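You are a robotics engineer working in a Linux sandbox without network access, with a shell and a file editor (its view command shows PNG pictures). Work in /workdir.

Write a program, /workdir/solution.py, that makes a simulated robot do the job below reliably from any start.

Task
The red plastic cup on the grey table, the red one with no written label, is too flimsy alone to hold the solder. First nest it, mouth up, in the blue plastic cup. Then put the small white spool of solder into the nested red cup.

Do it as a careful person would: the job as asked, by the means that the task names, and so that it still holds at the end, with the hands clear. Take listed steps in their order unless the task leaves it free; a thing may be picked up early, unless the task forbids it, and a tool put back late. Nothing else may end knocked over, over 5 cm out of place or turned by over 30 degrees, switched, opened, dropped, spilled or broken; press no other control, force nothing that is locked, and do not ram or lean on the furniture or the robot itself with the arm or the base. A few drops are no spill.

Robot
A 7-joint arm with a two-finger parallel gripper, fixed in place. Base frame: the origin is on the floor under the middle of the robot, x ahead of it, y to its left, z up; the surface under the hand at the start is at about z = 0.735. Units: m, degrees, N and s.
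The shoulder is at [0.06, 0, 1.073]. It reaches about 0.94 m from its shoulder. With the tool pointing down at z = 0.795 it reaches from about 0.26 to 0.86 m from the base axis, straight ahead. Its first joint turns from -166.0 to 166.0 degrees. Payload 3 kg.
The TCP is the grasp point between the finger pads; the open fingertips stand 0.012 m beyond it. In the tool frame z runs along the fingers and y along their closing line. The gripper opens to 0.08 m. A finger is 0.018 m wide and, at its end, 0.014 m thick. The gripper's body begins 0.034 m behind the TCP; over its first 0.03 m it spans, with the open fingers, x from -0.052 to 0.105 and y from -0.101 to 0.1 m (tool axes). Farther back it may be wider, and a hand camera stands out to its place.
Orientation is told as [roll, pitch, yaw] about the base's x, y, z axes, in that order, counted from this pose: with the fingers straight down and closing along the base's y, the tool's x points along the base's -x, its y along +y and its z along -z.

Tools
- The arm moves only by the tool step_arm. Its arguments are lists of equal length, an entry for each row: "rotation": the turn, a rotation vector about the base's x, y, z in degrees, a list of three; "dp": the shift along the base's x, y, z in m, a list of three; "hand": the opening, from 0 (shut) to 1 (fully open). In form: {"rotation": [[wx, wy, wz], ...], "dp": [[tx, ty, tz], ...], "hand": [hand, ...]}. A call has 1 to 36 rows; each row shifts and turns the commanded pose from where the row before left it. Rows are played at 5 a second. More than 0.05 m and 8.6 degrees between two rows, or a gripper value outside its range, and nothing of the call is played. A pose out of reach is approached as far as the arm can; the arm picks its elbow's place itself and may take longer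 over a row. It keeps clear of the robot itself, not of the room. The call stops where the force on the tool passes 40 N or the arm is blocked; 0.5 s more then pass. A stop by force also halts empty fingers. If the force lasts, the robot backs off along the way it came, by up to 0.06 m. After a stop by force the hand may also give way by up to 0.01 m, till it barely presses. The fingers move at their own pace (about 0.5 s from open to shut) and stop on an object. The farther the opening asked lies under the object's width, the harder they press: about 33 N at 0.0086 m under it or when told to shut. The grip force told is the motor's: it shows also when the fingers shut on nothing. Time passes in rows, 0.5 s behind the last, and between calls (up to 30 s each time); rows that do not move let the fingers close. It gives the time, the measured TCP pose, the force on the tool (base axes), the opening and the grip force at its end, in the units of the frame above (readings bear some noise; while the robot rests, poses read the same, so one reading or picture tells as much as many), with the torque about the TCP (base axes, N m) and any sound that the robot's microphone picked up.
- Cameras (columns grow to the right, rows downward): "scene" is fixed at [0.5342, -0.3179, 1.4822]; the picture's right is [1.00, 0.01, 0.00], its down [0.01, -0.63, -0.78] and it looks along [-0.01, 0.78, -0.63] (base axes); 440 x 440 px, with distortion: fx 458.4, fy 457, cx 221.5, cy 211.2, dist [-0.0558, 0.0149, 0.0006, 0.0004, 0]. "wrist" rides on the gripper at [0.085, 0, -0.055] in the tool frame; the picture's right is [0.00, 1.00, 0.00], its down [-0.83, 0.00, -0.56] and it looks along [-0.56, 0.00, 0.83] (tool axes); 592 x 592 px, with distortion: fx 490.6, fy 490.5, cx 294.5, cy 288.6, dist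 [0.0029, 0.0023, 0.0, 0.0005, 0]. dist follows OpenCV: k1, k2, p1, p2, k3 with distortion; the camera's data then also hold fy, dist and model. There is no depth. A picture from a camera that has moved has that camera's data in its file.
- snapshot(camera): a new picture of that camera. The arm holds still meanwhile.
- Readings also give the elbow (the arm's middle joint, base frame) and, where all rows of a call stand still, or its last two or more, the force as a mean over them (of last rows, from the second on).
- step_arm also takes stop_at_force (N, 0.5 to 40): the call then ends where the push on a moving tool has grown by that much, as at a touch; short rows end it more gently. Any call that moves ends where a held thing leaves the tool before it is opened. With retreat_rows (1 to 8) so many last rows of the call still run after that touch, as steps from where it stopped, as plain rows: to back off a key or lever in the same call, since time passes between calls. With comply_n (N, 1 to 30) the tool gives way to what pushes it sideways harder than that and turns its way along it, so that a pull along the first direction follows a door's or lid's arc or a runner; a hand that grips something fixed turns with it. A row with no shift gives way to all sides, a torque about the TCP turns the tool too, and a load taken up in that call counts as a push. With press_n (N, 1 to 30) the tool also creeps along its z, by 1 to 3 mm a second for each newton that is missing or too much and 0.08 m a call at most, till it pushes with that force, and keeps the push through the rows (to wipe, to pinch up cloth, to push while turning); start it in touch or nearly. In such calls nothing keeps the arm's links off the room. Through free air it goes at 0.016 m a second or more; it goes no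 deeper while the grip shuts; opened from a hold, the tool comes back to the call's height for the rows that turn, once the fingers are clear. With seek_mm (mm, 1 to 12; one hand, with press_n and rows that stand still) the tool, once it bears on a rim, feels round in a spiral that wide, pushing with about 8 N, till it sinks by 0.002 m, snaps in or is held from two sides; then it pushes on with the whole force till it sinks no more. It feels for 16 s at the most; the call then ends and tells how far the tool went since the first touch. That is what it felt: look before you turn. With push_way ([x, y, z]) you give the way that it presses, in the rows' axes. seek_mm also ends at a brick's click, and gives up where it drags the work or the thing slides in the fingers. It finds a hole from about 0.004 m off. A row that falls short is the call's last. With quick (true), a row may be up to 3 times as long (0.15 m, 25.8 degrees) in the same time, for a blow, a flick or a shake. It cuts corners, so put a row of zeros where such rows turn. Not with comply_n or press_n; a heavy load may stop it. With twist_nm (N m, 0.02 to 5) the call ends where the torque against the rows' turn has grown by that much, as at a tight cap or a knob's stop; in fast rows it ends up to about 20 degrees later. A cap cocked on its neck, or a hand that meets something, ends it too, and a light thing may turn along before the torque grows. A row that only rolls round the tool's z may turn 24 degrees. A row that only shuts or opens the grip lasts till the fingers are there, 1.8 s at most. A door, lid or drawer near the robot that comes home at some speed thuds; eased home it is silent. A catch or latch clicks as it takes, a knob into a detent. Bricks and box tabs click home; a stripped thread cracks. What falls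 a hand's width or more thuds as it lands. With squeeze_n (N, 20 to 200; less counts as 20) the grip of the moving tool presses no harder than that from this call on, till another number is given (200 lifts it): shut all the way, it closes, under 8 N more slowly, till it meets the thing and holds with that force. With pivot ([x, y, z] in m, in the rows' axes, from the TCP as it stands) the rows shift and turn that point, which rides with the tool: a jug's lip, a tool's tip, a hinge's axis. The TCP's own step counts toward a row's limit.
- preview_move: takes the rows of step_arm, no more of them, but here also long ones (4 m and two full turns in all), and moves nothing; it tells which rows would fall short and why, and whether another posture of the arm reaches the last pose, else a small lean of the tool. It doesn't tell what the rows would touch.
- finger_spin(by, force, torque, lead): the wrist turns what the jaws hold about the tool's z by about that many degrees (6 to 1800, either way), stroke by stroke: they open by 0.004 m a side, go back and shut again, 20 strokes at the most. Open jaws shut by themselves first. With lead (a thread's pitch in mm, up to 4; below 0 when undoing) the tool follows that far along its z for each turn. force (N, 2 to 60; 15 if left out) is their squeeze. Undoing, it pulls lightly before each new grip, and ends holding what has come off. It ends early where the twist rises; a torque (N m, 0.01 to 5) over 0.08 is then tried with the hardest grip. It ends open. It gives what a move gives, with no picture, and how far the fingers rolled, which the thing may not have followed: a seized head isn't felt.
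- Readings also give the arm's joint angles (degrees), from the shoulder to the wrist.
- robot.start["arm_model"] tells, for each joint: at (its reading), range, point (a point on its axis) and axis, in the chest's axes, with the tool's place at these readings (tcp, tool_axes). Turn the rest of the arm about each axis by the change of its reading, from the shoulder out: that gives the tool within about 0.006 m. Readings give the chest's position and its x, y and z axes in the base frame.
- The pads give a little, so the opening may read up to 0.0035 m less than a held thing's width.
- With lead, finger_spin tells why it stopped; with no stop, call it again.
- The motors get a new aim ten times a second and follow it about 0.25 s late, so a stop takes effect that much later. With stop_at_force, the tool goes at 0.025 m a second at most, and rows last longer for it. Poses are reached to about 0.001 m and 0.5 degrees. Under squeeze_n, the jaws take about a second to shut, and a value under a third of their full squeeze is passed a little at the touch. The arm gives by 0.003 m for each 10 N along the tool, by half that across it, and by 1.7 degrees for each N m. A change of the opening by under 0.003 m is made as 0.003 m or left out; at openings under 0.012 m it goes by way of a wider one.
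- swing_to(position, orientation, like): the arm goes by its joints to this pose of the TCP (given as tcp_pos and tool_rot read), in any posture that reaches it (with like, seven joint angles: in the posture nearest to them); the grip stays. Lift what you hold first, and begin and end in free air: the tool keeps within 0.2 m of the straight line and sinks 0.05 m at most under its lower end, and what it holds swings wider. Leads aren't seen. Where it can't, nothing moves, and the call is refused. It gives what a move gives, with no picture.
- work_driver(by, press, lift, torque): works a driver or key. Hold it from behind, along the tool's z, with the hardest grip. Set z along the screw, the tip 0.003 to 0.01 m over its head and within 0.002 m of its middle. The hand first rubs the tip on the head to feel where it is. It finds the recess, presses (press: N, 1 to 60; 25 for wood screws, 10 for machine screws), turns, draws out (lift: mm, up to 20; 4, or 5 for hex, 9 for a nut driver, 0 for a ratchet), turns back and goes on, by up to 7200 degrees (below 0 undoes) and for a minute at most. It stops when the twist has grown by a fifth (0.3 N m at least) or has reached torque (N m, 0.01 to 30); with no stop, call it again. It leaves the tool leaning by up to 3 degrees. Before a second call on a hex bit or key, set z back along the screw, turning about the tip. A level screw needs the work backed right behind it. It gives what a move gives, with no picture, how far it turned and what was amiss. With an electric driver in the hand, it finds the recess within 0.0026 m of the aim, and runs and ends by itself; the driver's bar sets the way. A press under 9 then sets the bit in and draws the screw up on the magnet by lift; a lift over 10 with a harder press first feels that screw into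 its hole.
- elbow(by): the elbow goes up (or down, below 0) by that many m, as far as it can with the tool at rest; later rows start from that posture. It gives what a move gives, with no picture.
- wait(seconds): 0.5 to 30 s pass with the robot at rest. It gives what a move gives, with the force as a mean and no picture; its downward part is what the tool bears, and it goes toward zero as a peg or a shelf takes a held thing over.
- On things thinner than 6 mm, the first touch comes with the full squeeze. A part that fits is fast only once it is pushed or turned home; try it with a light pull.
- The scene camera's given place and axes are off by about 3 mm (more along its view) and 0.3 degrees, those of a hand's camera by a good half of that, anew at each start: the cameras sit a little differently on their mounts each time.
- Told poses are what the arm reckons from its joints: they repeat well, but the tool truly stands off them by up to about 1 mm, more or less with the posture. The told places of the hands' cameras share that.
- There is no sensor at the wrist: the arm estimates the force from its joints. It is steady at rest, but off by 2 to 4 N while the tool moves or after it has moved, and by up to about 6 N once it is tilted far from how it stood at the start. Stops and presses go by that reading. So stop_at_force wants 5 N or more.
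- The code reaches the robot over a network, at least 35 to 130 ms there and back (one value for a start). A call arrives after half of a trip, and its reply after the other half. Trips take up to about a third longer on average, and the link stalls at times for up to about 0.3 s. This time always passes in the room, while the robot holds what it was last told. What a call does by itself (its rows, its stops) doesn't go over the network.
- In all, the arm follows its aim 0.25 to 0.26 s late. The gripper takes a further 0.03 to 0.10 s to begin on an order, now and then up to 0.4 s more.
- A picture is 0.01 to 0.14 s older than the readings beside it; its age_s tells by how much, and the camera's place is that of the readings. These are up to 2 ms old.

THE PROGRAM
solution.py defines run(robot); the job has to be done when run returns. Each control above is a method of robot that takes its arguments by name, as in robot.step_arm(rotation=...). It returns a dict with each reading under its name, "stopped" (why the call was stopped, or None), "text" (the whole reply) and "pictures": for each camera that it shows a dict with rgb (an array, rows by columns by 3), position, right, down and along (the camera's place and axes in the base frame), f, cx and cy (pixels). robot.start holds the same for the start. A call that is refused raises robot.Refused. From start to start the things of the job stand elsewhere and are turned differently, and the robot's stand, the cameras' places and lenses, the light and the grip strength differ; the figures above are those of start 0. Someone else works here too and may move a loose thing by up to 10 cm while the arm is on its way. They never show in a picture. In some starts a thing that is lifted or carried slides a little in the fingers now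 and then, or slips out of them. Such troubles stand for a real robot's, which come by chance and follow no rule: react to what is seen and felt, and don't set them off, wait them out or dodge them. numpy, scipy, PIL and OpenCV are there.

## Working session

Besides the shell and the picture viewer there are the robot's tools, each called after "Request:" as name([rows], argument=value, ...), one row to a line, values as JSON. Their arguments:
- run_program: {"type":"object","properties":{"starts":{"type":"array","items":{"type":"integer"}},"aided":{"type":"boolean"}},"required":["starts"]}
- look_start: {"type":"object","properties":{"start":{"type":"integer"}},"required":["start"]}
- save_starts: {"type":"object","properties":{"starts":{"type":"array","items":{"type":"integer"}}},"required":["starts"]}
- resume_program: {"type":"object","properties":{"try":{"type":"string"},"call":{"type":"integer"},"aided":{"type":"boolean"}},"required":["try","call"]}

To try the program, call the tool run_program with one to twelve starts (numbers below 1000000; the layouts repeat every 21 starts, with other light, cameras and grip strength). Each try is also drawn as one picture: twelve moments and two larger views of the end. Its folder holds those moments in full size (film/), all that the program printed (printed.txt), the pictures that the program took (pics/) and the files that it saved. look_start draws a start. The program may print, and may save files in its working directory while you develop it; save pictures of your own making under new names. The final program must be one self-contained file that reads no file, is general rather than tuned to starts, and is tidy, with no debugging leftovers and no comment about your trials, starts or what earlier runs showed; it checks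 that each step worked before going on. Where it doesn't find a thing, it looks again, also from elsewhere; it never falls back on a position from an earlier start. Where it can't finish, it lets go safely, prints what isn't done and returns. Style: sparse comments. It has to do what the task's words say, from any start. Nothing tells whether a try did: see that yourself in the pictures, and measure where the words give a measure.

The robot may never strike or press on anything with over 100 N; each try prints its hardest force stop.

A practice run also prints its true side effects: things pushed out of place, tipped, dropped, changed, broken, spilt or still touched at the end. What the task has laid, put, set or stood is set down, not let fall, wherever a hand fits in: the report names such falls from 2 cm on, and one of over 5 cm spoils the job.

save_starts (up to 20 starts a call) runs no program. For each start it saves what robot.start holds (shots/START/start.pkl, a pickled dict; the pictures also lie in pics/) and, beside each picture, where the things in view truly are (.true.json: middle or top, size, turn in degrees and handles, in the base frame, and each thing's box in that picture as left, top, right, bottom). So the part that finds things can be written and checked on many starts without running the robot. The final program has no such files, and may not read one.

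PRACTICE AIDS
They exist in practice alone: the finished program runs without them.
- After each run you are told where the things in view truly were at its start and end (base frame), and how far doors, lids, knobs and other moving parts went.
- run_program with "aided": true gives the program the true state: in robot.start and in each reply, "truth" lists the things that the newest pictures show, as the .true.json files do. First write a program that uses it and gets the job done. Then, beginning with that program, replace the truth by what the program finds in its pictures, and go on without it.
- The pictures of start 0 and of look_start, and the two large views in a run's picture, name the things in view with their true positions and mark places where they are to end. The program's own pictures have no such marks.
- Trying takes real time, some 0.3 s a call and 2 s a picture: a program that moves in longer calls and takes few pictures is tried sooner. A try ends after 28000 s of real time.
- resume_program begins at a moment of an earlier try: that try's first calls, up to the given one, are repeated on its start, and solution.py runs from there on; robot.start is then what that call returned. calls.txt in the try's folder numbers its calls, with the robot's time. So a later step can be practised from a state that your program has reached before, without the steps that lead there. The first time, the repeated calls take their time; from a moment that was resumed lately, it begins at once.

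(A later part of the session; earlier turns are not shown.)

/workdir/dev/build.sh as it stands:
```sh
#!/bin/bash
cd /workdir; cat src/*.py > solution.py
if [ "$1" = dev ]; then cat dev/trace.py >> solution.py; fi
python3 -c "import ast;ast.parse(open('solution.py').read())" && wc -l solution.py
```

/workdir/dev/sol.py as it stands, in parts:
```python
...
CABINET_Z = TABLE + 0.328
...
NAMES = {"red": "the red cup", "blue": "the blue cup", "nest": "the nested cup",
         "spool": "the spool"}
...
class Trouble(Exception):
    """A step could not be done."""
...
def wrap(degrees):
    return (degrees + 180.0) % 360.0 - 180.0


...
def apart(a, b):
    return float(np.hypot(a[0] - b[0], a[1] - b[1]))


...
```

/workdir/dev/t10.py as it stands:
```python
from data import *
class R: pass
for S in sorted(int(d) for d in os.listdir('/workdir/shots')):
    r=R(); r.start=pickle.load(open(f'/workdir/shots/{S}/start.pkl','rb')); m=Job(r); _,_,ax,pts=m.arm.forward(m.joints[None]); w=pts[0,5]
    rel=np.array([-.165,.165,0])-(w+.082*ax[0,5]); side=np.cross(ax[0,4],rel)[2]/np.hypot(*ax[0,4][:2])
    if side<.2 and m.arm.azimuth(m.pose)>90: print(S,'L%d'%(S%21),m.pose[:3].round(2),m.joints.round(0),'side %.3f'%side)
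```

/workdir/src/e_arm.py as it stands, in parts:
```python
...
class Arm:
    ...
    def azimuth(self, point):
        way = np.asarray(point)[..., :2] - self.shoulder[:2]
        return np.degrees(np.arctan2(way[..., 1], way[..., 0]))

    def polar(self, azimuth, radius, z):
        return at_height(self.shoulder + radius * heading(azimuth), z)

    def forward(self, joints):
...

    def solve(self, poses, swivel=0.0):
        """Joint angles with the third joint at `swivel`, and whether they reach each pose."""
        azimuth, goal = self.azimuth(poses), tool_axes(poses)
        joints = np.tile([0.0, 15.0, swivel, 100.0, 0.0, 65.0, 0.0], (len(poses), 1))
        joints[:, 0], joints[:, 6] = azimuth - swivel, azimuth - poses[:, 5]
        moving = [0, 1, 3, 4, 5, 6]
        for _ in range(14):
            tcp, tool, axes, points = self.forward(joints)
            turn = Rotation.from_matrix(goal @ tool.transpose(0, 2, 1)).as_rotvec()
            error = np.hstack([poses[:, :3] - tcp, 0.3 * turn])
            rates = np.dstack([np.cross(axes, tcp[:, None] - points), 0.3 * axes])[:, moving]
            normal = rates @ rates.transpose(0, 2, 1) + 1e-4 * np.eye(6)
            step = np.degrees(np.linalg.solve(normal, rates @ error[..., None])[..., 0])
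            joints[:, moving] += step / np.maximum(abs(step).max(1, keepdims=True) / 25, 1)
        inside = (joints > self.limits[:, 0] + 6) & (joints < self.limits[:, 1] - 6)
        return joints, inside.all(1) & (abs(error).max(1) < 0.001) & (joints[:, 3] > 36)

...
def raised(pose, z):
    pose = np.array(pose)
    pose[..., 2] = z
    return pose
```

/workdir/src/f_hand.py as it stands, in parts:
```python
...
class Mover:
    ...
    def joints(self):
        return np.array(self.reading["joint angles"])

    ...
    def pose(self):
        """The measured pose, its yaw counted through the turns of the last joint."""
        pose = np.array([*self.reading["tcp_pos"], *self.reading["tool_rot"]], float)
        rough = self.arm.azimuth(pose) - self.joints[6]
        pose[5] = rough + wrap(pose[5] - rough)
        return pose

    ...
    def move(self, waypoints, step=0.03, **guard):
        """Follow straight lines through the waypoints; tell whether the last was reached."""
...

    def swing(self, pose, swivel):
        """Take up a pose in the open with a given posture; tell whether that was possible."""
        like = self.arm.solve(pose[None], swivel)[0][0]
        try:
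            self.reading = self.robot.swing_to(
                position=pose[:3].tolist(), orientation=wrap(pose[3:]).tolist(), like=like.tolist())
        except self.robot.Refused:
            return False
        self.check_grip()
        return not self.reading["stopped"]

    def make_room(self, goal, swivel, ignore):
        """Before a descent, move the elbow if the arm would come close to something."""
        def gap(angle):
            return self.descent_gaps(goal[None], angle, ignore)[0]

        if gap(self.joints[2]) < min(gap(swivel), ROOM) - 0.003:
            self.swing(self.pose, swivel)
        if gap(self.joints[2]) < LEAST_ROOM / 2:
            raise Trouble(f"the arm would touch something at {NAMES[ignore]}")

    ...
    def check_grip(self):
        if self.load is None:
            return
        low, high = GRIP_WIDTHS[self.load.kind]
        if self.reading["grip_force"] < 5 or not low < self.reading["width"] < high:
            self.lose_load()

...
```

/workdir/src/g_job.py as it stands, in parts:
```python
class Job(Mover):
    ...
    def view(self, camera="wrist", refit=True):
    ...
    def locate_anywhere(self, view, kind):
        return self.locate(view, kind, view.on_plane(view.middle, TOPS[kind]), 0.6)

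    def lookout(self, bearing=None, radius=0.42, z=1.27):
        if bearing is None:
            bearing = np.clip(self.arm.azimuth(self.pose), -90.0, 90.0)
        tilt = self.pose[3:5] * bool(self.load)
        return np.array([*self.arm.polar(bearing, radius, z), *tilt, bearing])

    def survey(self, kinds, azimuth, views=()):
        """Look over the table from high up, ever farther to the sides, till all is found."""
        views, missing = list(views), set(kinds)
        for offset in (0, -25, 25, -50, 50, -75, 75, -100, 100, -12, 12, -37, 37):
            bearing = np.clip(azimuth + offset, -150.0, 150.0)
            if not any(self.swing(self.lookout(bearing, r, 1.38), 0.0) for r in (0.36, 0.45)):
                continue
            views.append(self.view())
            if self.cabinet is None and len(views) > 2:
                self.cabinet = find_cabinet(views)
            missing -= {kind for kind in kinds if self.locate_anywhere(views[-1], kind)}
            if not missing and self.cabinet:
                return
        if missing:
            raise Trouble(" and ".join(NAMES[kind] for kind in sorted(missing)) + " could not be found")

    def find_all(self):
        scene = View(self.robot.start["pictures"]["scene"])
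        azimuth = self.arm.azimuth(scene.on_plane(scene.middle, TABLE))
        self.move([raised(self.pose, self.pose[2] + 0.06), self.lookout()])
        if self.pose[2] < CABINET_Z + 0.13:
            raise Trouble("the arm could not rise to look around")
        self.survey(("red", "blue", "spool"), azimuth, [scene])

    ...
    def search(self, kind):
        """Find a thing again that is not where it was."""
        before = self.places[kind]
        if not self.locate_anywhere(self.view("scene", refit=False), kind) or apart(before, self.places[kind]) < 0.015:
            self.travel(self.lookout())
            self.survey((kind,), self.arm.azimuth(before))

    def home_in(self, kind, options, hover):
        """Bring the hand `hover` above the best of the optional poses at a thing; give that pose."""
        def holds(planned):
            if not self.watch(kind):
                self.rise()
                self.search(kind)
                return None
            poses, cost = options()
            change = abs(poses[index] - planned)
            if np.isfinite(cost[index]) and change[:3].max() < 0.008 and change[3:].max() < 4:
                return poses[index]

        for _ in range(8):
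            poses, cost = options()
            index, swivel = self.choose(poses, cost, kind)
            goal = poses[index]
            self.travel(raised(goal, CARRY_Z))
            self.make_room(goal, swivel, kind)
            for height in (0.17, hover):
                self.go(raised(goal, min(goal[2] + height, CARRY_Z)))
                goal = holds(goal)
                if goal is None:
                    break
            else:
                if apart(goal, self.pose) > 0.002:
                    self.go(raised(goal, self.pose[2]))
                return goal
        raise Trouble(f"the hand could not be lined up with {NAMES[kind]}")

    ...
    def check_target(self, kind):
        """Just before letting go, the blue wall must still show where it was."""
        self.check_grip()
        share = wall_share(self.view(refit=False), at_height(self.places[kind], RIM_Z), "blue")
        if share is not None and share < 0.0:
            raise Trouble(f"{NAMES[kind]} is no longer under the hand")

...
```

```bash
cd /workdir; tail -70 solution.py; ls runs | tail -12; cat dev/trace.py; cat dev/summ.py; python3 - <<'E'
import sys; sys.path.insert(0,'dev')
E
cd dev; cat data.py; cat sol.py | head -5; python3 t10.py
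```

```text
            view = self.inspect_nest()
        if view and cup_is_filled(view, self.places["nest"]):
            return True
        if "spool" not in self.places:
            self.travel(self.lookout())
            self.survey(("spool",), self.arm.azimuth(self.places["nest"]))
        return False

    def back_off(self):
        if self.load is None and self.opening == 0:
            self.set_fingers(min(self.reading["width"] + 0.03, MAX_OPENING))
        self.move([raised(self.pose, max(self.pose[2], CARRY_Z))], 0.02)

    def insist(self, step, is_done):
        """Repeat a step till a look confirms it."""
        reason = "a look did not confirm it"
        for _ in range(5):
            try:
                step()
            except Trouble as trouble:
                reason = trouble
                self.back_off()
            if self.load is None and is_done():
                return
        raise Trouble(reason)

    def let_go(self):
        """Set a held thing down where it was taken from, and clear the hand."""
        try:
            if self.load:
                origin = self.load.origin
                self.travel(raised(origin, CARRY_Z))
                self.move([origin], 0.005, stop_at_force=6)
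                self.release()
        except (Trouble, self.robot.Refused) as trouble:
            print(f"Setting it down failed: {trouble}.")
        self.back_off()


def run(robot):
    job = Job(robot)
    left = ["nesting the red cup in the blue cup", "putting the spool into the nested cup"]
    try:
        job.find_all()
        job.insist(job.nest_cup, job.is_nested)
        left.pop(0)
        job.insist(job.fill_cup, job.is_filled)
    except (Trouble, robot.Refused) as trouble:
        job.let_go()
        print(f"Not done: {' and '.join(left)}, because {trouble}.")
    else:
        print("Done: the red cup is nested in the blue cup and holds the spool.")

def run(robot):
    f=open("log.txt","w",buffering=1); job=Job(robot)
    def st(t): print(t,job.pose.round(2),job.joints,job.reading["elbow"],job.reading["time_s"],file=f)
    st("start"); ok=[]
    for dy in (0,.04,-.04,.08):
        o=robot.preview_move(rotation=[[0,0,20]],dp=[[-.25,dy,.03]],hand=[1]); print(dy,o["text"][:110],file=f)
        if not o.get("would fall short"): ok.append(dy)
    print(job.move([job.pose+[-.25,ok[0] if ok else 0,.03,0,0,20]]),file=f); st("out")
    def to(q):
        tcp,tool,_,_=job.arm.forward(np.array([q],float))
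        e=Rotation.from_matrix(tool[0]*[-1,1,-1]).as_euler("xyz",degrees=True)
        try: job.reading=robot.swing_to(position=tcp[0].tolist(),orientation=e.tolist(),like=list(map(float,q))); st("swung"); return True
        except robot.Refused as x: print("refused",np.round(q),tcp.round(2),x,file=f)
    q=job.joints
    up=np.array([q[0],-20,q[2],25,0,130,q[6]]); front=np.array([20,-20,0,25,0,130,20]); down=np.array([20,-20,0,100,0,95,0])
    for a,b in ((q,up),(up,front),(front,down)):
        for t in (.5,1): to(a+(b-a)*t)
018_start229
018_start230
018_start247
018_start289
018_start3
018_start39
019_start1
019_start39
020_start2
021_start9
023_start1
023_start3


# ---- development tracing (not part of the final file)
import time as _time, pickle as _pickle, traceback as _tb
_run = run
def run(robot):
    log = open("log.txt", "w", buffering=1)
    depth = [0]; count = [0]
    def fmt(x):
        if isinstance(x, np.ndarray): return str(np.round(x, 4).tolist()) if x.size <= 7 else "arr"
        if isinstance(x, (float, np.floating)): return "%.4g" % x
        if isinstance(x, (list, tuple)): return "(" + ",".join(fmt(v) for v in x) + ")"
        if isinstance(x, View): return "view"
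        if callable(x): return "fn"
        return str(x)
    def wrapm(cls, name, extra):
        f = getattr(cls, name)
        def g(self, *a, **k):
            depth[0] += 1; r = "EXC"
            try:
                r = f(self, *a, **k); return r
            except Exception as e:
                r = "EXC " + repr(e); raise
            finally:
                depth[0] -= 1
                print("%5.1f" % self.reading["time_s"], " " * depth[0] + name, fmt(a), k or "", "->", fmt(r), extra(self, a), file=log)
        setattr(cls, name, g)
    st = lambda s, a: "| %s F%s w%.4f g%.0f J3 %.0f %s" % (fmt(np.round(s.pose, 4)), s.reading["force"], s.reading["width"], s.reading["grip_force"], s.joints[2], s.reading["stopped"] or "")
    no = lambda s, a: ""
    for n in ("move", "swing", "set_fingers"): wrapm(Mover, n, st)
    wrapm(Mover, "choose", no); wrapm(Mover, "make_room", lambda s, a: "gap %.3f" % s.descent_gaps(a[0][None], s.joints[2], a[2])[0])
    wrapm(Job, "locate", lambda s, a: fmt(s.places.get(a[1])) + (" tape %s" % s.tape if a[1] == "red" else ""))
    wrapm(Job, "refit_load", lambda s, a: fmt(s.load[1:3]) if s.load else "")
    wrapm(Job, "survey", lambda s, a: fmt((s.cabinet.origin, s.cabinet.axes[0])) if s.cabinet else "")
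    for n in ("search", "take", "release", "nest_cup", "fill_cup", "is_nested", "is_filled", "let_go", "back_off"): wrapm(Job, n, no)
    view = Job.view
    def v(self, camera="wrist", refit=True):
        class R:
            def __getattr__(s, n): return getattr(robot, n)
            def snapshot(s, camera):
                o = robot.snapshot(camera=camera)
                _pickle.dump(dict(o=o, last={k: x for k, x in self.reading.items() if k != "pictures"}, load=self.load and tuple(self.load), places=dict(self.places)), open("snap%02d.pkl" % count[0], "wb"))
                print("      snap", count[0], camera, [(t["name"][:4], t["centre"], t.get("tilt")) for t in o.get("truth", []) if t["name"][:4] in ("tape", "blue", "sold")] or "", file=log); count[0] += 1
                return o
        self.robot = R()
        try:
            out = view(self, camera, refit)
            if not refit and camera == "wrist": print("      share", wall_share(out, at_height(self.places.get("nest", self.places.get("blue")), RIM_Z), "blue"), file=log)
            return out
        finally: self.robot = robot
    Job.view = v
    _run(robot)
    print("cpu %.1f" % _time.process_time(), file=log)
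import sys,glob,re,numpy as np
for run in sys.argv[1:]:
  for d in sorted(glob.glob('/workdir/runs/%s_*'%run),key=lambda d:int(d.split('start')[1])):
    try: L=open(d+'/log.txt').read().splitlines()
    except Exception: print(d,'no log'); continue
    S=int(d.split('start')[1])
    exc=[re.sub(r'.*EXC ','',l)[8:60] for l in L if 'EXC' in l]
    n=lambda w:sum((' '+w+' ') in l for l in L)
    gaps=[l.split('gap ')[-1][2:] for l in L if 'make_room' in l]
    ws=[re.search(r' w(\S+)',l).group(1) for l in L if 'squeeze' in l]
    P={}
    for l in L:
        m=re.search(r'locate \(view,(\w+)[^)]*\)  -> True (\[[^\]]*\])',l)
        if m: P.setdefault(m.group(1),[]).append(eval(m.group(2)))
    mv=' '.join('%s%.0f'%(k[0],1e3*np.hypot(*(np.array(v)-v[0])[:,:2].T).max()) for k,v in sorted(P.items()))
    R=[np.array(eval(re.search(r'None (\(.*\))',l).group(1))) for l in L if 'refit_load' in l and 'None (' in l]
    sl=['%.0fmm/%.0fdeg'%(1e3*np.linalg.norm(a[0]-b[0]),57*np.linalg.norm(a[1]-b[1])) for a,b in zip(R,R[1:]) if 1e-4<np.linalg.norm(a-b) and (a[0][1]**2>.0009)==(b[0][1]**2>.0009)]
    print(S,'L%d'%(S%21),'t',L[-2][:5],'snaps',n('snap'),'miss',sum('locate (view,' in l and ')  -> False' in l and '0.6)' not in l for l in L),'search',n('search'),'gaps',','.join(gaps),'w',','.join(ws),'| moved',mv,sl or '',list(dict.fromkeys(exc)) or '',open(d+'/printed.txt').read()[:4])
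import pickle,glob,json,numpy as np,sys,os
sys.path.insert(0,'/workdir')
def load(parts=None):
    src=''.join(open(f).read() for f in sorted(glob.glob('/workdir/src/*.py')))
    open('/workdir/dev/sol.py','w').write(src)
load()
sys.path.insert(0,'/workdir/dev')
from sol import *
def T(truth,n):
    r=[t for t in truth if t['name'].startswith(n)]
    return r[0] if r else None
def pose_of(l): return np.array(list(l['tcp_pos'])+list(l['tool_rot']),float)
def wview(pic,l,extra=()):
    return View(pic,[to_base(pose_of(l),c) for c in finger_corners(l['width'])]+list(extra))
def shot(S):
    s=pickle.load(open(f'/workdir/shots/{S}/start.pkl','rb'))
    tr=json.load(open(f'/workdir/shots/{S}/pics/000_scene.true.json'))['things']+json.load(open(f'/workdir/shots/{S}/pics/000_wrist.true.json'))['things']
    return s,tr
def snap(f):
    d=pickle.load(open(f,'rb')); cam,pic=list(d['o']['pictures'].items())[0]
    return (wview(pic,d['last']) if cam=='wrist' else View(pic)),d['o'].get('truth',[]),d['last'],pic
def layout(S):
    tr=[]
    for s in (S%21,S%21+21):
        if s<40: tr+=shot(s)[1]
    for d in glob.glob('/workdir/runs/009*'):
        if int(d.split('start')[1])%21==S%21:
            for f in sorted(glob.glob(d+'/snap*.pkl')): tr+=snap(f)[1]
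    return tr
def cab_truth(S):
    e=T(layout(S),'emerg')
    if e is None: return None
    p=np.array(e['centre']); yaw=17. if p[1]>.35 else -28.
    return p,yaw
"""Nest the unlabelled red cup in the blue cup, then put the solder spool into it."""
from collections import namedtuple

import cv2
import numpy as np
1 L1 [-0.11  0.36  1.07] [ 54. -47.  54. 143.  38.  73.  85.] side -0.050
3 L3 [-0.12  0.36  1.18] [ 54. -45.  46. 129.  30.  86.  88.] side -0.045
19 L19 [-0.02  0.49  1.13] [ 34. -22.  58. 121.  20.  72.  84.] side 0.026
26 L5 [-0.1   0.47  1.12] [ 63. -14.  43. 123.  10.  67. 101.] side 0.039
34 L13 [-0.05  0.48  1.14] [ 36. -24.  58. 120.  21.  75.  86.] side 0.011
39 L18 [-0.18  0.45  1.14] [124.  -9.  -5. 118.  -1.  71. 119.] side 0.042
43 L1 [0.02 0.39 1.15] [ 64. -33.  26. 136.  15.  75.  82.] side 0.072
45 L3 [0.03 0.5  1.15] [ 49. -16.  40. 120.  10.  73.  85.] side 0.084
60 L18 [-0.16  0.46  1.13] [ 98.  -9.  17. 120.   3.  68. 114.] side 0.040
81 L18 [0.05 0.51 1.09] [ 60.  -8.  30. 124.   5.  63.  88.] side 0.117
106 L1 [-0.16  0.38  1.08] [ 54. -39.  58. 136.  34.  71.  93.] side -0.069
108 L3 [-0.17  0.37  1.1 ] [ 56. -39.  56. 134.  34.  74.  95.] side -0.073
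123 L18 [-0.15  0.46  1.08] [ 83.  -8.  30. 126.   5.  62. 111.] side 0.037
148 L1 [-0.05  0.39  1.16] [ 80. -30.  22. 133.  11.  75.  96.] side 0.053
150 L3 [-0.02  0.52  1.15] [ 22. -21.  68. 113.  20.  76.  83.] side 0.024
169 L1 [-0.11  0.42  1.14] [ 96. -19.  15. 128.   5.  70. 108.] side 0.049
```

```bash
cd /workdir/runs; for d in 023_start1 023_start3 019_start1 019_start39 018_start1 018_start3 018_start39; do echo == $d; head -20 $d/log.txt | cut -c1-260; cat $d/printed.txt | head -3; done; ls | grep -E '^02'
```

```text
== 023_start1
start [-0.11  0.36  1.07  0.1   0.   -0.  ] [ 54.2 -46.9  53.7 143.   37.8  73.3  84.6] [-0.109, -0.1211, 1.3249] 0.0
0 every row is in reach
0.04 every row is in reach
-0.04 every row is in reach
0.08 every row is in reach
True
out [-0.37  0.36  1.1   0.   -0.3  20.  ] [ 42.2 -36.3  83.3 111.6  36.8  76.6  94. ] [-0.1278, -0.0598, 1.333] 2.6
swung [ -0.42   0.27   1.38  10.2  -10.3   38.3 ] [ 42.3 -28.4  82.9  68.4  18.8 103.2  94. ] [-0.1, -0.035, 1.3561] 4.6
swung [ -0.28   0.15   1.6   28.7  -18.1   31.6 ] [ 40.2 -22.3  76.2  24.4   7.9 130.2  91.8] [-0.0694, -0.004, 1.373] 6.6
refused [ 31. -20.  42.  25.   0. 130.  57.] [[-0.01  0.22  1.67]] it found no way there; nothing moved
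swung [ 1.80e-01  4.00e-02  1.70e+00  1.90e+01 -4.17e+01 -7.20e+00] [ 44.  -19.2   7.8  24.1 -26.7 131.7  26.5] [0.033, -0.0102, 1.3979] 9.9
swung [  0.38   0.11   1.59   4.6  -24.5    8.8 ] [ 19.8 -20.    0.2  62.5   0.  112.5  10.1] [0.0313, -0.0102, 1.3981] 11.8
swung [ 0.47  0.15  1.35  0.   -5.1  19.8 ] [ 20.4 -20.   -0.3 100.   -0.1  95.    0.3] [0.0311, -0.011, 1.3982] 13.6
== 023_start3
start [-0.12  0.36  1.18  0.    0.    0.  ] [ 54.5 -44.8  45.9 129.2  30.5  86.1  88.4] [-0.0939, -0.114, 1.338] 0.0
0 every row is in reach
0.04 every row is in reach
-0.04 every row is in reach
0.08 every row is in reach
True
out [-0.37  0.36  1.21 -0.1  -0.3  19.8 ] [ 39.2 -30.2  82.1  96.4  29.7  88.6  99.4] [-0.1068, -0.0311, 1.352] 2.7
swung [ -0.38   0.29   1.43  12.9  -10.1   29.2 ] [ 39.4 -24.4  82.8  60.7  14.1 109.2 100. ] [-0.0858, -0.014, 1.3649] 4.5
swung [ -0.26   0.17   1.6   30.6  -15.1   22.2 ] [ 41.5 -21.3  75.7  26.9   3.7 129.   98.4] [-0.065, -0.0039, 1.3751] 6.2
swung [ -0.     0.22   1.68  30.1  -30.8    5.5 ] [ 37.5 -19.   42.9  26.9  -8.1 129.3  61.9] [-0.0097, 0.0169, 1.3911] 8.1
swung [  0.18   0.05   1.7   18.8  -41.7   -7.  ] [ 32.6 -20.5   3.8  26.3 -13.5 129.8  23.7] [0.0291, -0.014, 1.398] 10.1
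swung [  0.37   0.11   1.59   4.6  -24.6    9.1 ] [ 18.9 -20.    0.5  62.5   0.5 112.6   9.6] [0.0311, -0.0089, 1.398] 11.9
swung [ 0.47  0.15  1.35  0.   -5.1  20.  ] [ 19.6 -19.9   0.3  99.9   0.1  95.   -0.1] [0.0311, -0.0101, 1.398] 13.8
== 019_start1
[-0.115  0.356  1.071  0.1    0.    -0.   ] [ 54.2 -46.9  53.7 143.   37.8  73.3  84.6] [-0.109, -0.1211, 1.3249]
up every row is in reach
turn every row is in reach
x would fall short: row 1 (row 1: the arm would meet the robot's body; short by 0.13 m and 0.0 degrees; another posture of the arm reaches the last pose)
y every row is in reach
xy would fall short: row 1 (row 1: the arm would meet the robot's body; short by 0.132 m and 0.0 degrees; another posture of the arm reaches the last pose)
xyturn would fall short: row 1 (row 1: the arm would meet the robot's body; short by 0.155 m and 43.0 degrees; another posture of the arm reaches the last pose)
in would fall short: row 1 (row 1: the arm would meet the robot's body; short by 0.084 m and 0.0 degrees; no clear posture reaches the last pose from here; it does with the tool turned by [-15.0, 0.0, 0.0] degrees about the base axes)
{'stopped': 'None', 'would fall short': "row 1 (row 1: the arm would meet the robot's body; short by 0.084 m and 0.0 degrees; no clear posture reaches the last pose from here; it does with th", 'truth': "[{'name': 'taped plastic cup', 'centre': [0.306, 0.666, 
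swing 60 refused it found no way there; nothing moved
swing 90 refused it found no way there; nothing moved
swing 30 refused it found no way there; nothing moved
== 019_start39
[-0.179  0.451  1.143  0.     0.    -0.1  ] [123.6  -8.9  -5.3 118.   -0.9  70.9 118.7] [0.049, 0.0309, 1.3981]
up would fall short: row 1 (row 1: the arm would meet the robot's body; short by 0.06 m and 0.0 degrees; another posture of the arm reaches the last pose)
turn every row is in reach
x every row is in reach
y every row is in reach
xy every row is in reach
xyturn every row is in reach
in would fall short: row 1 (row 1: the arm would meet the robot's body; short by 0.112 m and 0.0 degrees; another posture of the arm reaches the last pose)
{'stopped': 'None', 'would fall short': "row 1 (row 1: the arm would meet the robot's body; short by 0.112 m and 0.0 degrees; another posture of the arm reaches the last pose)", 'truth': "[{'name': 'taped plastic cup', 'centre': [0.356, 0.666, 0.795], 'size': 
swing 60 [0.2699, 0.3633, 1.2999] [59.3, -22.7, 0.5, 108.5, 0.3, 94.0, -0.3] None
== 018_start1
  2.9 move (([-0.1146, 0.3564, 1.1309, 0.1, 0.0, -0.0],[0.0601, 0.4201, 1.27, 0.0, 0.0, 90.0]))  -> False | [-0.0738, 0.3713, 1.1631, 0.2, 0.1, 20.9] F[-0.8, 0.6, -0.1] w0.0800 g0 J3 52 
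  3.7   move (([-0.0738, 0.3713, 1.1631, 0.2, 0.1, 20.9]),0.02)  -> True | [-0.074, 0.3712, 1.163, 0.2, 0.1, 20.8] F[-0.8, 0.6, 0.0] w0.0800 g0 J3 52 
  3.7  back_off ()  -> None 
  3.7 let_go ()  -> None 
cpu 0.4
Not done: nesting the red cup in the blue cup and putting the spool into the nested cup, because the arm could not rise to look around.
== 018_start3
  2.9 move (([-0.1226, 0.363, 1.2358, 0.0, 0.0, 0.0],[0.0601, 0.42, 1.27, 0.0, 0.0, 90.0]))  -> False | [-0.0873, 0.3744, 1.2423, 0.1, 0.1, 17.2] F[-0.1, -1.0, 0.2] w0.0802 g0 J3 45 
  2.9  swing ([-0.0213, 0.3507, 1.38, 0.0, 0.0, 103.0733],0)  -> False | [-0.0873, 0.3744, 1.2423, 0.1, 0.1, 17.2] F[-0.1, -1.0, 0.2] w0.0802 g0 J3 45 
  2.9  swing ([-0.0417, 0.4383, 1.38, 0.0, 0.0, 103.0733],0)  -> False | [-0.0873, 0.3744, 1.2423, 0.1, 0.1, 17.2] F[-0.1, -1.0, 0.2] w0.0802 g0 J3 45 
  2.9  swing ([0.1345, 0.3522, 1.38, 0.0, 0.0, 78.0733],0)  -> False | [-0.0873, 0.3744, 1.2423, 0.1, 0.1, 17.2] F[-0.1, -1.0, 0.2] w0.0802 g0 J3 45 
  2.9  swing ([0.1531, 0.4403, 1.38, 0.0, 0.0, 78.0733],0)  -> False | [-0.0873, 0.3744, 1.2423, 0.1, 0.1, 17.2] F[-0.1, -1.0, 0.2] w0.0802 g0 J3 45 
  2.9  swing ([-0.1619, 0.2834, 1.38, 0.0, 0.0, 128.0733],0)  -> False | [-0.0873, 0.3744, 1.2423, 0.1, 0.1, 17.2] F[-0.1, -1.0, 0.2] w0.0802 g0 J3 45 
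  2.9  swing ([-0.2174, 0.3542, 1.38, 0.0, 0.0, 128.0733],0)  -> False | [-0.0873, 0.3744, 1.2423, 0.1, 0.1, 17.2] F[-0.1, -1.0, 0.2] w0.0802 g0 J3 45 
  2.9  swing ([0.2764, 0.2878, 1.38, 0.0, 0.0, 53.0733],0)  -> False | [-0.0873, 0.3744, 1.2423, 0.1, 0.1, 17.2] F[-0.1, -1.0, 0.2] w0.0802 g0 J3 45 
  2.9  swing ([0.3305, 0.3597, 1.38, 0.0, 0.0, 53.0733],0)  -> False | [-0.0873, 0.3744, 1.2423, 0.1, 0.1, 17.2] F[-0.1, -1.0, 0.2] w0.0802 g0 J3 45 
  2.9  swing ([-0.2517, 0.18, 1.38, 0.0, 0.0, 150.0],0)  -> False | [-0.0873, 0.3744, 1.2423, 0.1, 0.1, 17.2] F[-0.1, -1.0, 0.2] w0.0802 g0 J3 45 
  2.9  swing ([-0.3296, 0.225, 1.38, 0.0, 0.0, 150.0],0)  -> False | [-0.0873, 0.3744, 1.2423, 0.1, 0.1, 17.2] F[-0.1, -1.0, 0.2] w0.0802 g0 J3 45 
  2.9  swing ([0.3777, 0.1694, 1.38, 0.0, 0.0, 28.0733],0)  -> False | [-0.0873, 0.3744, 1.2423, 0.1, 0.1, 17.2] F[-0.1, -1.0, 0.2] w0.0802 g0 J3 45 
  2.9  swing ([0.4572, 0.2118, 1.38, 0.0, 0.0, 28.0733],0)  -> False | [-0.0873, 0.3744, 1.2423, 0.1, 0.1, 17.2] F[-0.1, -1.0, 0.2] w0.0802 g0 J3 45 
  2.9  swing ([-0.2517, 0.18, 1.38, 0.0, 0.0, 150.0],0)  -> False | [-0.0873, 0.3744, 1.2423, 0.1, 0.1, 17.2] F[-0.1, -1.0, 0.2] w0.0802 g0 J3 45 
  2.9  swing ([-0.3296, 0.225, 1.38, 0.0, 0.0, 150.0],0)  -> False | [-0.0873, 0.3744, 1.2423, 0.1, 0.1, 17.2] F[-0.1, -1.0, 0.2] w0.0802 g0 J3 45 
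  2.9  swing ([0.4196, 0.0193, 1.38, 0.0, 0.0, 3.0733],0)  -> False | [-0.0873, 0.3744, 1.2423, 0.1, 0.1, 17.2] F[-0.1, -1.0, 0.2] w0.0802 g0 J3 45 
  2.9  swing ([0.5095, 0.0241, 1.38, 0.0, 0.0, 3.0733],0)  -> False | [-0.0873, 0.3744, 1.2423, 0.1, 0.1, 17.2] F[-0.1, -1.0, 0.2] w0.0802 g0 J3 45 
  2.9  swing ([-0.2517, 0.18, 1.38, 0.0, 0.0, 150.0],0)  -> False | [-0.0873, 0.3744, 1.2423, 0.1, 0.1, 17.2] F[-0.1, -1.0, 0.2] w0.0802 g0 J3 45 
  2.9  swing ([-0.3296, 0.225, 1.38, 0.0, 0.0, 150.0],0)  -> False | [-0.0873, 0.3744, 1.2423, 0.1, 0.1, 17.2] F[-0.1, -1.0, 0.2] w0.0802 g0 J3 45 
  2.9  swing ([0.0534, 0.3599, 1.38, 0.0, 0.0, 91.0733],0)  -> False | [-0.0873, 0.3744, 1.2423, 0.1, 0.1, 17.2] F[-0.1, -1.0, 0.2] w0.0802 g0 J3 45 
Not done: nesting the red cup in the blue cup and putting the spool into the nested cup, because the blue cup and the red cup and the spool could not be found.
== 018_start39
  0.8 move (([-0.1789, 0.4511, 1.203, 0.0, 0.0, -0.1],[0.06, 0.42, 1.27, 0.0, 0.0, 90.0]))  -> False | [-0.1789, 0.4511, 1.143, 0.0, 0.0, -0.1] F[-0.1, 0.1, 0.1] w0.0799 g0 J3 -5 
  1.6   move (([-0.1789, 0.4511, 1.143, 0.0, 0.0, -0.1]),0.02)  -> True | [-0.1789, 0.4511, 1.143, 0.0, 0.0, -0.1] F[-0.1, 0.1, 0.1] w0.0799 g0 J3 -5 
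  1.6  back_off ()  -> None 
  1.6 let_go ()  -> None 
cpu 0.3
Not done: nesting the red cup in the blue cup and putting the spool into the nested cup, because the arm could not rise to look around.
020_start2
021_start9
023_start1
023_start3
```

```bash
cd /workdir; cp -r src src_018; python3 - <<'E'
import re
p='/workdir/src/f_hand.py'; s=open(p).read()
old=s[s.index('    def swing(self, pose, swivel):'):s.index('    def make_room(')]
new='''    def swing_like(self, pose, joints):
        """Go by the joints to a pose in the open; tell whether that was possible."""
        try:
            self.reading = self.robot.swing_to(
                position=pose[:3].tolist(), orientation=wrap(pose[3:]).tolist(),
                like=joints.tolist())
        except self.robot.Refused:
            return False
        self.check_grip()
        return not self.reading["stopped"]

    def swing(self, pose, swivel=0.0):
        return self.swing_like(pose, self.arm.solve(pose[None], swivel)[0][0])

    def lookout(self, bearing=None, radius=0.42, z=1.27):
        if bearing is None:
            bearing = np.clip(self.arm.azimuth(self.pose), -90.0, 90.0)
        tilt = self.pose[3:5] * bool(self.load)
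        return np.array([*self.arm.polar(bearing, radius, z), *tilt, bearing])

    def unhook(self):
        """Free a forearm that lies behind the robot's mast: stretch the arm, lift it over."""
        self.move([np.array([*self.arm.polar(140.0, 0.56, self.pose[2] + 0.03), 0.0, 0.0, 20.0])])
        first, _, third, *_, last = joints = self.joints
        postures = np.array([joints, [first, -20, third, 25, 0, 130, last],
                             [20, -20, 0, 25, 0, 130, 20], [20, -20, 0, 100, 0, 95, 0]])
        for a, b in zip(postures, postures[1:]):
            for posture in ((a + b) / 2, b):
                self.swing_like(self.arm.pose_at(posture), posture)

    def come_to_front(self):
        if self.move([raised(self.pose, self.pose[2] + 0.06), self.lookout()]):
            return
        for _ in range(2):
            if self.reading["stopped"]:
                break
            if self.swing(self.lookout(60.0, z=1.3)):
                return
            self.unhook()
        raise Trouble("the arm could not rise to look around")

'''
s=s.replace(old,new); open(p,'w').write(s)

p='/workdir/src/e_arm.py'; s=open(p).read()
s=s.replace('''    def solve(self, poses, swivel=0.0):''','''    def pose_at(self, joints):
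        tcp, tool, _, _ = self.forward(joints[None])
        turn = Rotation.from_matrix(tool[0] * [-1.0, 1.0, -1.0])
        return np.array([*tcp[0], *turn.as_euler("xyz", degrees=True)])

    def solve(self, poses, swivel):''')
open(p,'w').write(s)

p='/workdir/src/g_job.py'; s=open(p).read()
old=s[s.index('    def lookout('):s.index('    def survey(')]
s=s.replace(old,'')
s=s.replace('''        self.move([raised(self.pose, self.pose[2] + 0.06), self.lookout()])
        if self.pose[2] < CABINET_Z + 0.13:
            raise Trouble("the arm could not rise to look around")
''','''        self.come_to_front()
''')
s=s.replace("self.swing(self.lookout(bearing, r, 1.38), 0.0)","self.swing(self.lookout(bearing, r, 1.38))")
s=s.replace("share < 0.0:","share < 0.3:")
s=s.replace('''            raise Trouble(" and ".join(NAMES[kind] for kind in sorted(missing)) + " could not be found")
''','''            names = " and ".join(NAMES[kind] for kind in sorted(missing))
            raise Trouble(f"{names} could not be found")
''')
s=s.replace('''        before = self.places[kind]
        if not self.locate_anywhere(self.view("scene", refit=False), kind) or apart(before, self.places[kind]) < 0.015:
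''','''        before = self.places[kind]
        seen = self.locate_anywhere(self.view("scene", refit=False), kind)
        if not seen or apart(before, self.places[kind]) < 0.015:
''')
open(p,'w').write(s)
E
sed -i 's/for n in ("move", "swing", "set_fingers")/for n in ("move", "swing_like", "set_fingers")/' dev/trace.py
awk 'length>100{print FILENAME": "FNR}' src/*.py; dev/build.sh dev; grep -n "stopped" runs/018_start1/calls.txt | head; head -5 runs/018_start1/calls.txt | cut -c1-300
```

```text
src/g_job.py: 113
1032 solution.py
1 2.9 s step_arm
2 3.7 s step_arm
```

```bash
cd /workdir; python3 - <<'E'
p='/workdir/src/f_hand.py'; s=open(p).read()
old=s[s.index('    def come_to_front(self):'):s.index('    def make_room(')]
new='''    def come_to_front(self):
        high = self.lookout(60.0, z=1.3)
        if self.move([raised(self.pose, self.pose[2] + 0.06), self.lookout()]) or self.swing(high):
            return
        self.unhook()
        if not self.swing(high):
            raise Trouble("the arm could not rise to look around")

'''
s=s.replace(old,new); open(p,'w').write(s)
p='/workdir/src/g_job.py'; s=open(p).read()
s=s.replace('''"""Bring the hand `hover` above the best of the optional poses at a thing; give that pose."""''','''"""Bring the hand `hover` above the best of the poses at a thing; give that pose."""''')
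open(p,'w').write(s)
E
awk 'length>100{print FILENAME": "FNR}' src/*.py; dev/build.sh dev
```

```text
1029 solution.py
```

Request:
run_program(starts=[1,3,39,106,108,60,123,34])

```text
start 1: the program ran to its end; ended at 85 s after 61 calls; force stops 0; side effects: none; picture: runs/024_start1/film.png
truly, at the start (base frame, m): taped plastic cup middle [0.306, 0.666, 0.795], turned 0.0 degrees; blue plastic cup middle [0.054, 0.579, 0.795], turned -115.0 degrees; solder spool middle [0.181, 0.586, 0.75], turned 49.0 degrees
truly, at the end (base frame, m): taped plastic cup middle [0.045, 0.585, 0.821], turned -5.0 degrees; blue plastic cup middle [0.047, 0.585, 0.795], turned -112.0 degrees; solder spool middle [0.048, 0.584, 0.806], turned 45.0 degrees; motor cable middle [0.114, 0.849, 0.785]; motor cable middle [0.113, 0.859, 0.791]; motor cable middle [0.112, 0.869, 0.798]; inlet connector middle [0.248, 0.739, 0.747], turned 30.0 degrees; motor cable middle [0.115, 0.88, 0.813]; carton lid middle [0.002, 0.924, 0.77], turned to -0.0 degrees (shut 0.0, open 150.0); limit switch middle [0.122, 0.93, 0.743], turned -25.0 degrees; small carton middle [0.002, 0.938, 0.753], turned 0.0 degrees
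truly, parts that move: emergency stop button slides from 0 (shut) to 8 (open) mm: 0 at the start, 0 to 0 on the way, 0 at the end; enable button slides from 0 (shut) to 4 (open) mm: -0 at the start, -0 to -0 on the way, -0 at the end; cabinet mains switch turns from -10 (shut) to 10 (open) degrees: 10 at the start, 10 to 10 on the way, 10 at the end; carton lid turns from 0 (shut) to 150 (open) degrees: -0 at the start, -0 to -0 on the way, -0 at the end
Done: the red cup is nested in the blue cup and holds the spool.

start 3: the program ran to its end; ended at 5 s after 11 calls; force stops 0; side effects: none; picture: runs/024_start3/film.png
truly, at the start (base frame, m): taped plastic cup middle [0.306, 0.666, 0.795], turned 0.0 degrees; blue plastic cup middle [0.014, 0.658, 0.795], turned 27.0 degrees; solder spool middle [0.183, 0.543, 0.75], turned -124.0 degrees
truly, at the end (base frame, m): taped plastic cup middle [0.306, 0.666, 0.795], turned 0.0 degrees; blue plastic cup middle [0.014, 0.658, 0.795], turned 27.0 degrees; solder spool middle [0.183, 0.543, 0.75], turned -124.0 degrees
Not done: nesting the red cup in the blue cup and putting the spool into the nested cup, because the arm could not rise to look around.

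start 39: the program ran to its end; ended at 72 s after 57 calls; force stops 0; side effects: none; picture: runs/024_start39/film.png
truly, at the start (base frame, m): taped plastic cup middle [0.356, 0.666, 0.795], turned 0.0 degrees; blue plastic cup middle [0.033, 0.517, 0.795], turned -108.0 degrees; solder spool middle [0.201, 0.466, 0.75], turned -176.0 degrees
truly, at the end (base frame, m): taped plastic cup middle [0.025, 0.52, 0.822], turned -3.0 degrees; blue plastic cup middle [0.028, 0.519, 0.795], turned -106.0 degrees; solder spool middle [0.029, 0.521, 0.793], turned 177.0 degrees; motor cable middle [0.164, 0.849, 0.785]; motor cable middle [0.163, 0.859, 0.791]; motor cable middle [0.162, 0.869, 0.798]; motor cable middle [0.165, 0.88, 0.813]; inlet connector middle [0.298, 0.739, 0.747], turned 30.0 degrees; motor connector middle [-0.186, 0.825, 0.745], turned 0.0 degrees
truly, parts that move: emergency stop button slides from 0 (shut) to 8 (open) mm: 0 at the start, 0 to 0 on the way, 0 at the end; enable button slides from 0 (shut) to 4 (open) mm: -0 at the start, -0 to -0 on the way, -0 at the end; cabinet mains switch turns from -10 (shut) to 10 (open) degrees: 10 at the start, 10 to 10 on the way, 10 at the end; carton lid turns from 0 (shut) to 150 (open) degrees: -0 at the start, -0 to -0 on the way, -0 at the end
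Done: the red cup is nested in the blue cup and holds the spool.

start 106: the program ran to its end; ended at 97 s after 72 calls; force stops 0; side effects: none; picture: runs/024_start106/film.png
truly, at the start (base frame, m): taped plastic cup middle [0.306, 0.666, 0.795], turned 0.0 degrees; blue plastic cup middle [0.054, 0.579, 0.795], turned -115.0 degrees; solder spool middle [0.181, 0.586, 0.75], turned 49.0 degrees
truly, at the end (base frame, m): taped plastic cup middle [0.053, 0.588, 0.822], turned -19.0 degrees; blue plastic cup middle [0.056, 0.588, 0.795], turned -127.0 degrees; solder spool middle [0.056, 0.588, 0.806], turned -59.0 degrees; motor cable middle [0.114, 0.849, 0.785]; motor cable middle [0.113, 0.859, 0.791]; inlet connector middle [0.248, 0.739, 0.747], turned 30.0 degrees; motor cable middle [0.112, 0.869, 0.798]; motor cable middle [0.115, 0.88, 0.813]; parts bag middle [0.274, 0.823, 0.751]; carton lid middle [0.002, 0.924, 0.77], turned to -0.0 degrees (shut 0.0, open 150.0); limit switch middle [0.122, 0.93, 0.743], turned -25.0 degrees; small carton middle [0.002, 0.938, 0.753], turned 0.0 degrees
truly, parts that move: emergency stop button slides from 0 (shut) to 8 (open) mm: 0 at the start, 0 to 0 on the way, 0 at the end; enable button slides from 0 (shut) to 4 (open) mm: -0 at the start, -0 to -0 on the way, -0 at the end; cabinet mains switch turns from -10 (shut) to 10 (open) degrees: 10 at the start, 10 to 10 on the way, 10 at the end; carton lid turns from 0 (shut) to 150 (open) degrees: -0 at the start, -0 to -0 on the way, -0 at the end
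Done: the red cup is nested in the blue cup and holds the spool.

start 108: the program ran to its end; ended at 84 s after 67 calls; force stops 0; side effects: none; picture: runs/024_start108/film.png
truly, at the start (base frame, m): taped plastic cup middle [0.306, 0.666, 0.795], turned 0.0 degrees; blue plastic cup middle [0.014, 0.658, 0.795], turned 27.0 degrees; solder spool middle [0.183, 0.543, 0.75], turned -124.0 degrees
truly, at the end (base frame, m): taped plastic cup middle [0.01, 0.655, 0.822], turned 1.0 degrees; blue plastic cup middle [0.013, 0.654, 0.795], turned 26.0 degrees; solder spool middle [0.013, 0.656, 0.793], turned -120.0 degrees; motor cable middle [0.114, 0.849, 0.785]; motor cable middle [0.113, 0.859, 0.791]; motor cable middle [0.115, 0.88, 0.813]; motor cable middle [0.112, 0.869, 0.798]; carton lid middle [0.002, 0.924, 0.77], turned to -0.0 degrees (shut 0.0, open 150.0); inlet connector middle [0.248, 0.739, 0.747], turned 30.0 degrees; small carton middle [0.002, 0.938, 0.753], turned 0.0 degrees; motor connector middle [-0.236, 0.825, 0.745], turned 0.0 degrees; limit switch middle [0.122, 0.93, 0.743], turned -25.0 degrees; parts bag middle [0.274, 0.823, 0.751]; screwdriver middle [-0.148, 0.939, 0.747], turned -70.0 degrees
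truly, parts that move: emergency stop button slides from 0 (shut) to 8 (open) mm: 0 at the start, 0 to 0 on the way, 0 at the end; enable button slides from 0 (shut) to 4 (open) mm: -0 at the start, -0 to -0 on the way, -0 at the end; cabinet mains switch turns from -10 (shut) to 10 (open) degrees: 10 at the start, 10 to 10 on the way, 10 at the end; carton lid turns from 0 (shut) to 150 (open) degrees: -0 at the start, -0 to -0 on the way, -0 at the end
Done: the red cup is nested in the blue cup and holds the spool.

start 60: the program ran to its end; ended at 72 s after 56 calls; force stops 0; side effects: none; picture: runs/024_start60/film.png
truly, at the start (base frame, m): taped plastic cup middle [0.356, 0.666, 0.795], turned 0.0 degrees; blue plastic cup middle [0.033, 0.517, 0.795], turned -108.0 degrees; solder spool middle [0.201, 0.466, 0.75], turned -176.0 degrees
truly, at the end (base frame, m): taped plastic cup middle [0.017, 0.518, 0.821], turned -4.0 degrees; blue plastic cup middle [0.019, 0.518, 0.795], turned -108.0 degrees; solder spool middle [0.02, 0.516, 0.793], turned 179.0 degrees; motor cable middle [0.164, 0.849, 0.785]; motor cable middle [0.163, 0.859, 0.791]; motor cable middle [0.162, 0.869, 0.798]; motor cable middle [0.165, 0.88, 0.813]; inlet connector middle [0.298, 0.739, 0.747], turned 30.0 degrees; motor connector middle [-0.186, 0.825, 0.745], turned 0.0 degrees
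truly, parts that move: emergency stop button slides from 0 (shut) to 8 (open) mm: 0 at the start, 0 to 0 on the way, 0 at the end; enable button slides from 0 (shut) to 4 (open) mm: -0 at the start, -0 to -0 on the way, -0 at the end; cabinet mains switch turns from -10 (shut) to 10 (open) degrees: 10 at the start, 10 to 10 on the way, 10 at the end; carton lid turns from 0 (shut) to 150 (open) degrees: -0 at the start, -0 to -0 on the way, -0 at the end
Done: the red cup is nested in the blue cup and holds the spool.

start 123: the program ran to its end; ended at 71 s after 57 calls; force stops 0; side effects: none; picture: runs/024_start123/film.png
truly, at the start (base frame, m): taped plastic cup middle [0.356, 0.666, 0.795], turned 0.0 degrees; blue plastic cup middle [0.033, 0.517, 0.795], turned -108.0 degrees; solder spool middle [0.201, 0.466, 0.75], turned -176.0 degrees
truly, at the end (base frame, m): taped plastic cup middle [0.029, 0.515, 0.821], turned -4.0 degrees; blue plastic cup middle [0.031, 0.515, 0.795], turned -107.0 degrees; solder spool middle [0.031, 0.515, 0.794], turned -172.0 degrees; motor cable middle [0.164, 0.849, 0.785]; motor cable middle [0.163, 0.859, 0.791]; motor cable middle [0.162, 0.869, 0.798]; inlet connector middle [0.298, 0.739, 0.747], turned 30.0 degrees; motor cable middle [0.165, 0.88, 0.813]
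truly, parts that move: emergency stop button slides from 0 (shut) to 8 (open) mm: 0 at the start, 0 to 0 on the way, 0 at the end; enable button slides from 0 (shut) to 4 (open) mm: -0 at the start, -0 to -0 on the way, -0 at the end; cabinet mains switch turns from -10 (shut) to 10 (open) degrees: 10 at the start, 10 to 10 on the way, 10 at the end; carton lid turns from 0 (shut) to 150 (open) degrees: -0 at the start, -0 to -0 on the way, -0 at the end
Done: the red cup is nested in the blue cup and holds the spool.

start 34: the program ran to its end; ended at 73 s after 59 calls; force stops 0; side effects: none; picture: runs/024_start34/film.png
truly, at the start (base frame, m): taped plastic cup middle [0.306, 0.716, 0.795], turned 0.0 degrees; blue plastic cup middle [0.047, 0.639, 0.795], turned -121.0 degrees; solder spool middle [0.41, 0.484, 0.75], turned 88.0 degrees
truly, at the end (base frame, m): taped plastic cup middle [0.044, 0.631, 0.822], turned 64.0 degrees; blue plastic cup middle [0.045, 0.634, 0.795], turned -120.0 degrees; solder spool middle [0.046, 0.634, 0.804], turned 118.0 degrees; motor cable middle [0.114, 0.899, 0.785]; motor cable middle [0.113, 0.909, 0.791]; motor cable middle [0.112, 0.919, 0.798]; inlet connector middle [0.248, 0.789, 0.747], turned 30.0 degrees; motor cable middle [0.115, 0.93, 0.813]; parts bag middle [0.274, 0.873, 0.751]; carton lid middle [0.002, 0.974, 0.77], turned to -0.0 degrees (shut 0.0, open 150.0); emergency stop button middle [0.462, 0.675, 1.09], slid to 0.0 (shut 0.0, open 0.008); limit switch middle [0.122, 0.98, 0.743], turned -25.0 degrees; small carton middle [0.002, 0.988, 0.753], turned 0.0 degrees
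truly, parts that move: emergency stop button slides from 0 (shut) to 8 (open) mm: 0 at the start, 0 to 0 on the way, 0 at the end; enable button slides from 0 (shut) to 4 (open) mm: -0 at the start, -0 to -0 on the way, -0 at the end; cabinet mains switch turns from -10 (shut) to 10 (open) degrees: 10 at the start, 10 to 10 on the way, 10 at the end; carton lid turns from 0 (shut) to 150 (open) degrees: -0 at the start, -0 to -0 on the way, -0 at the end
Done: the red cup is nested in the blue cup and holds the spool.
```

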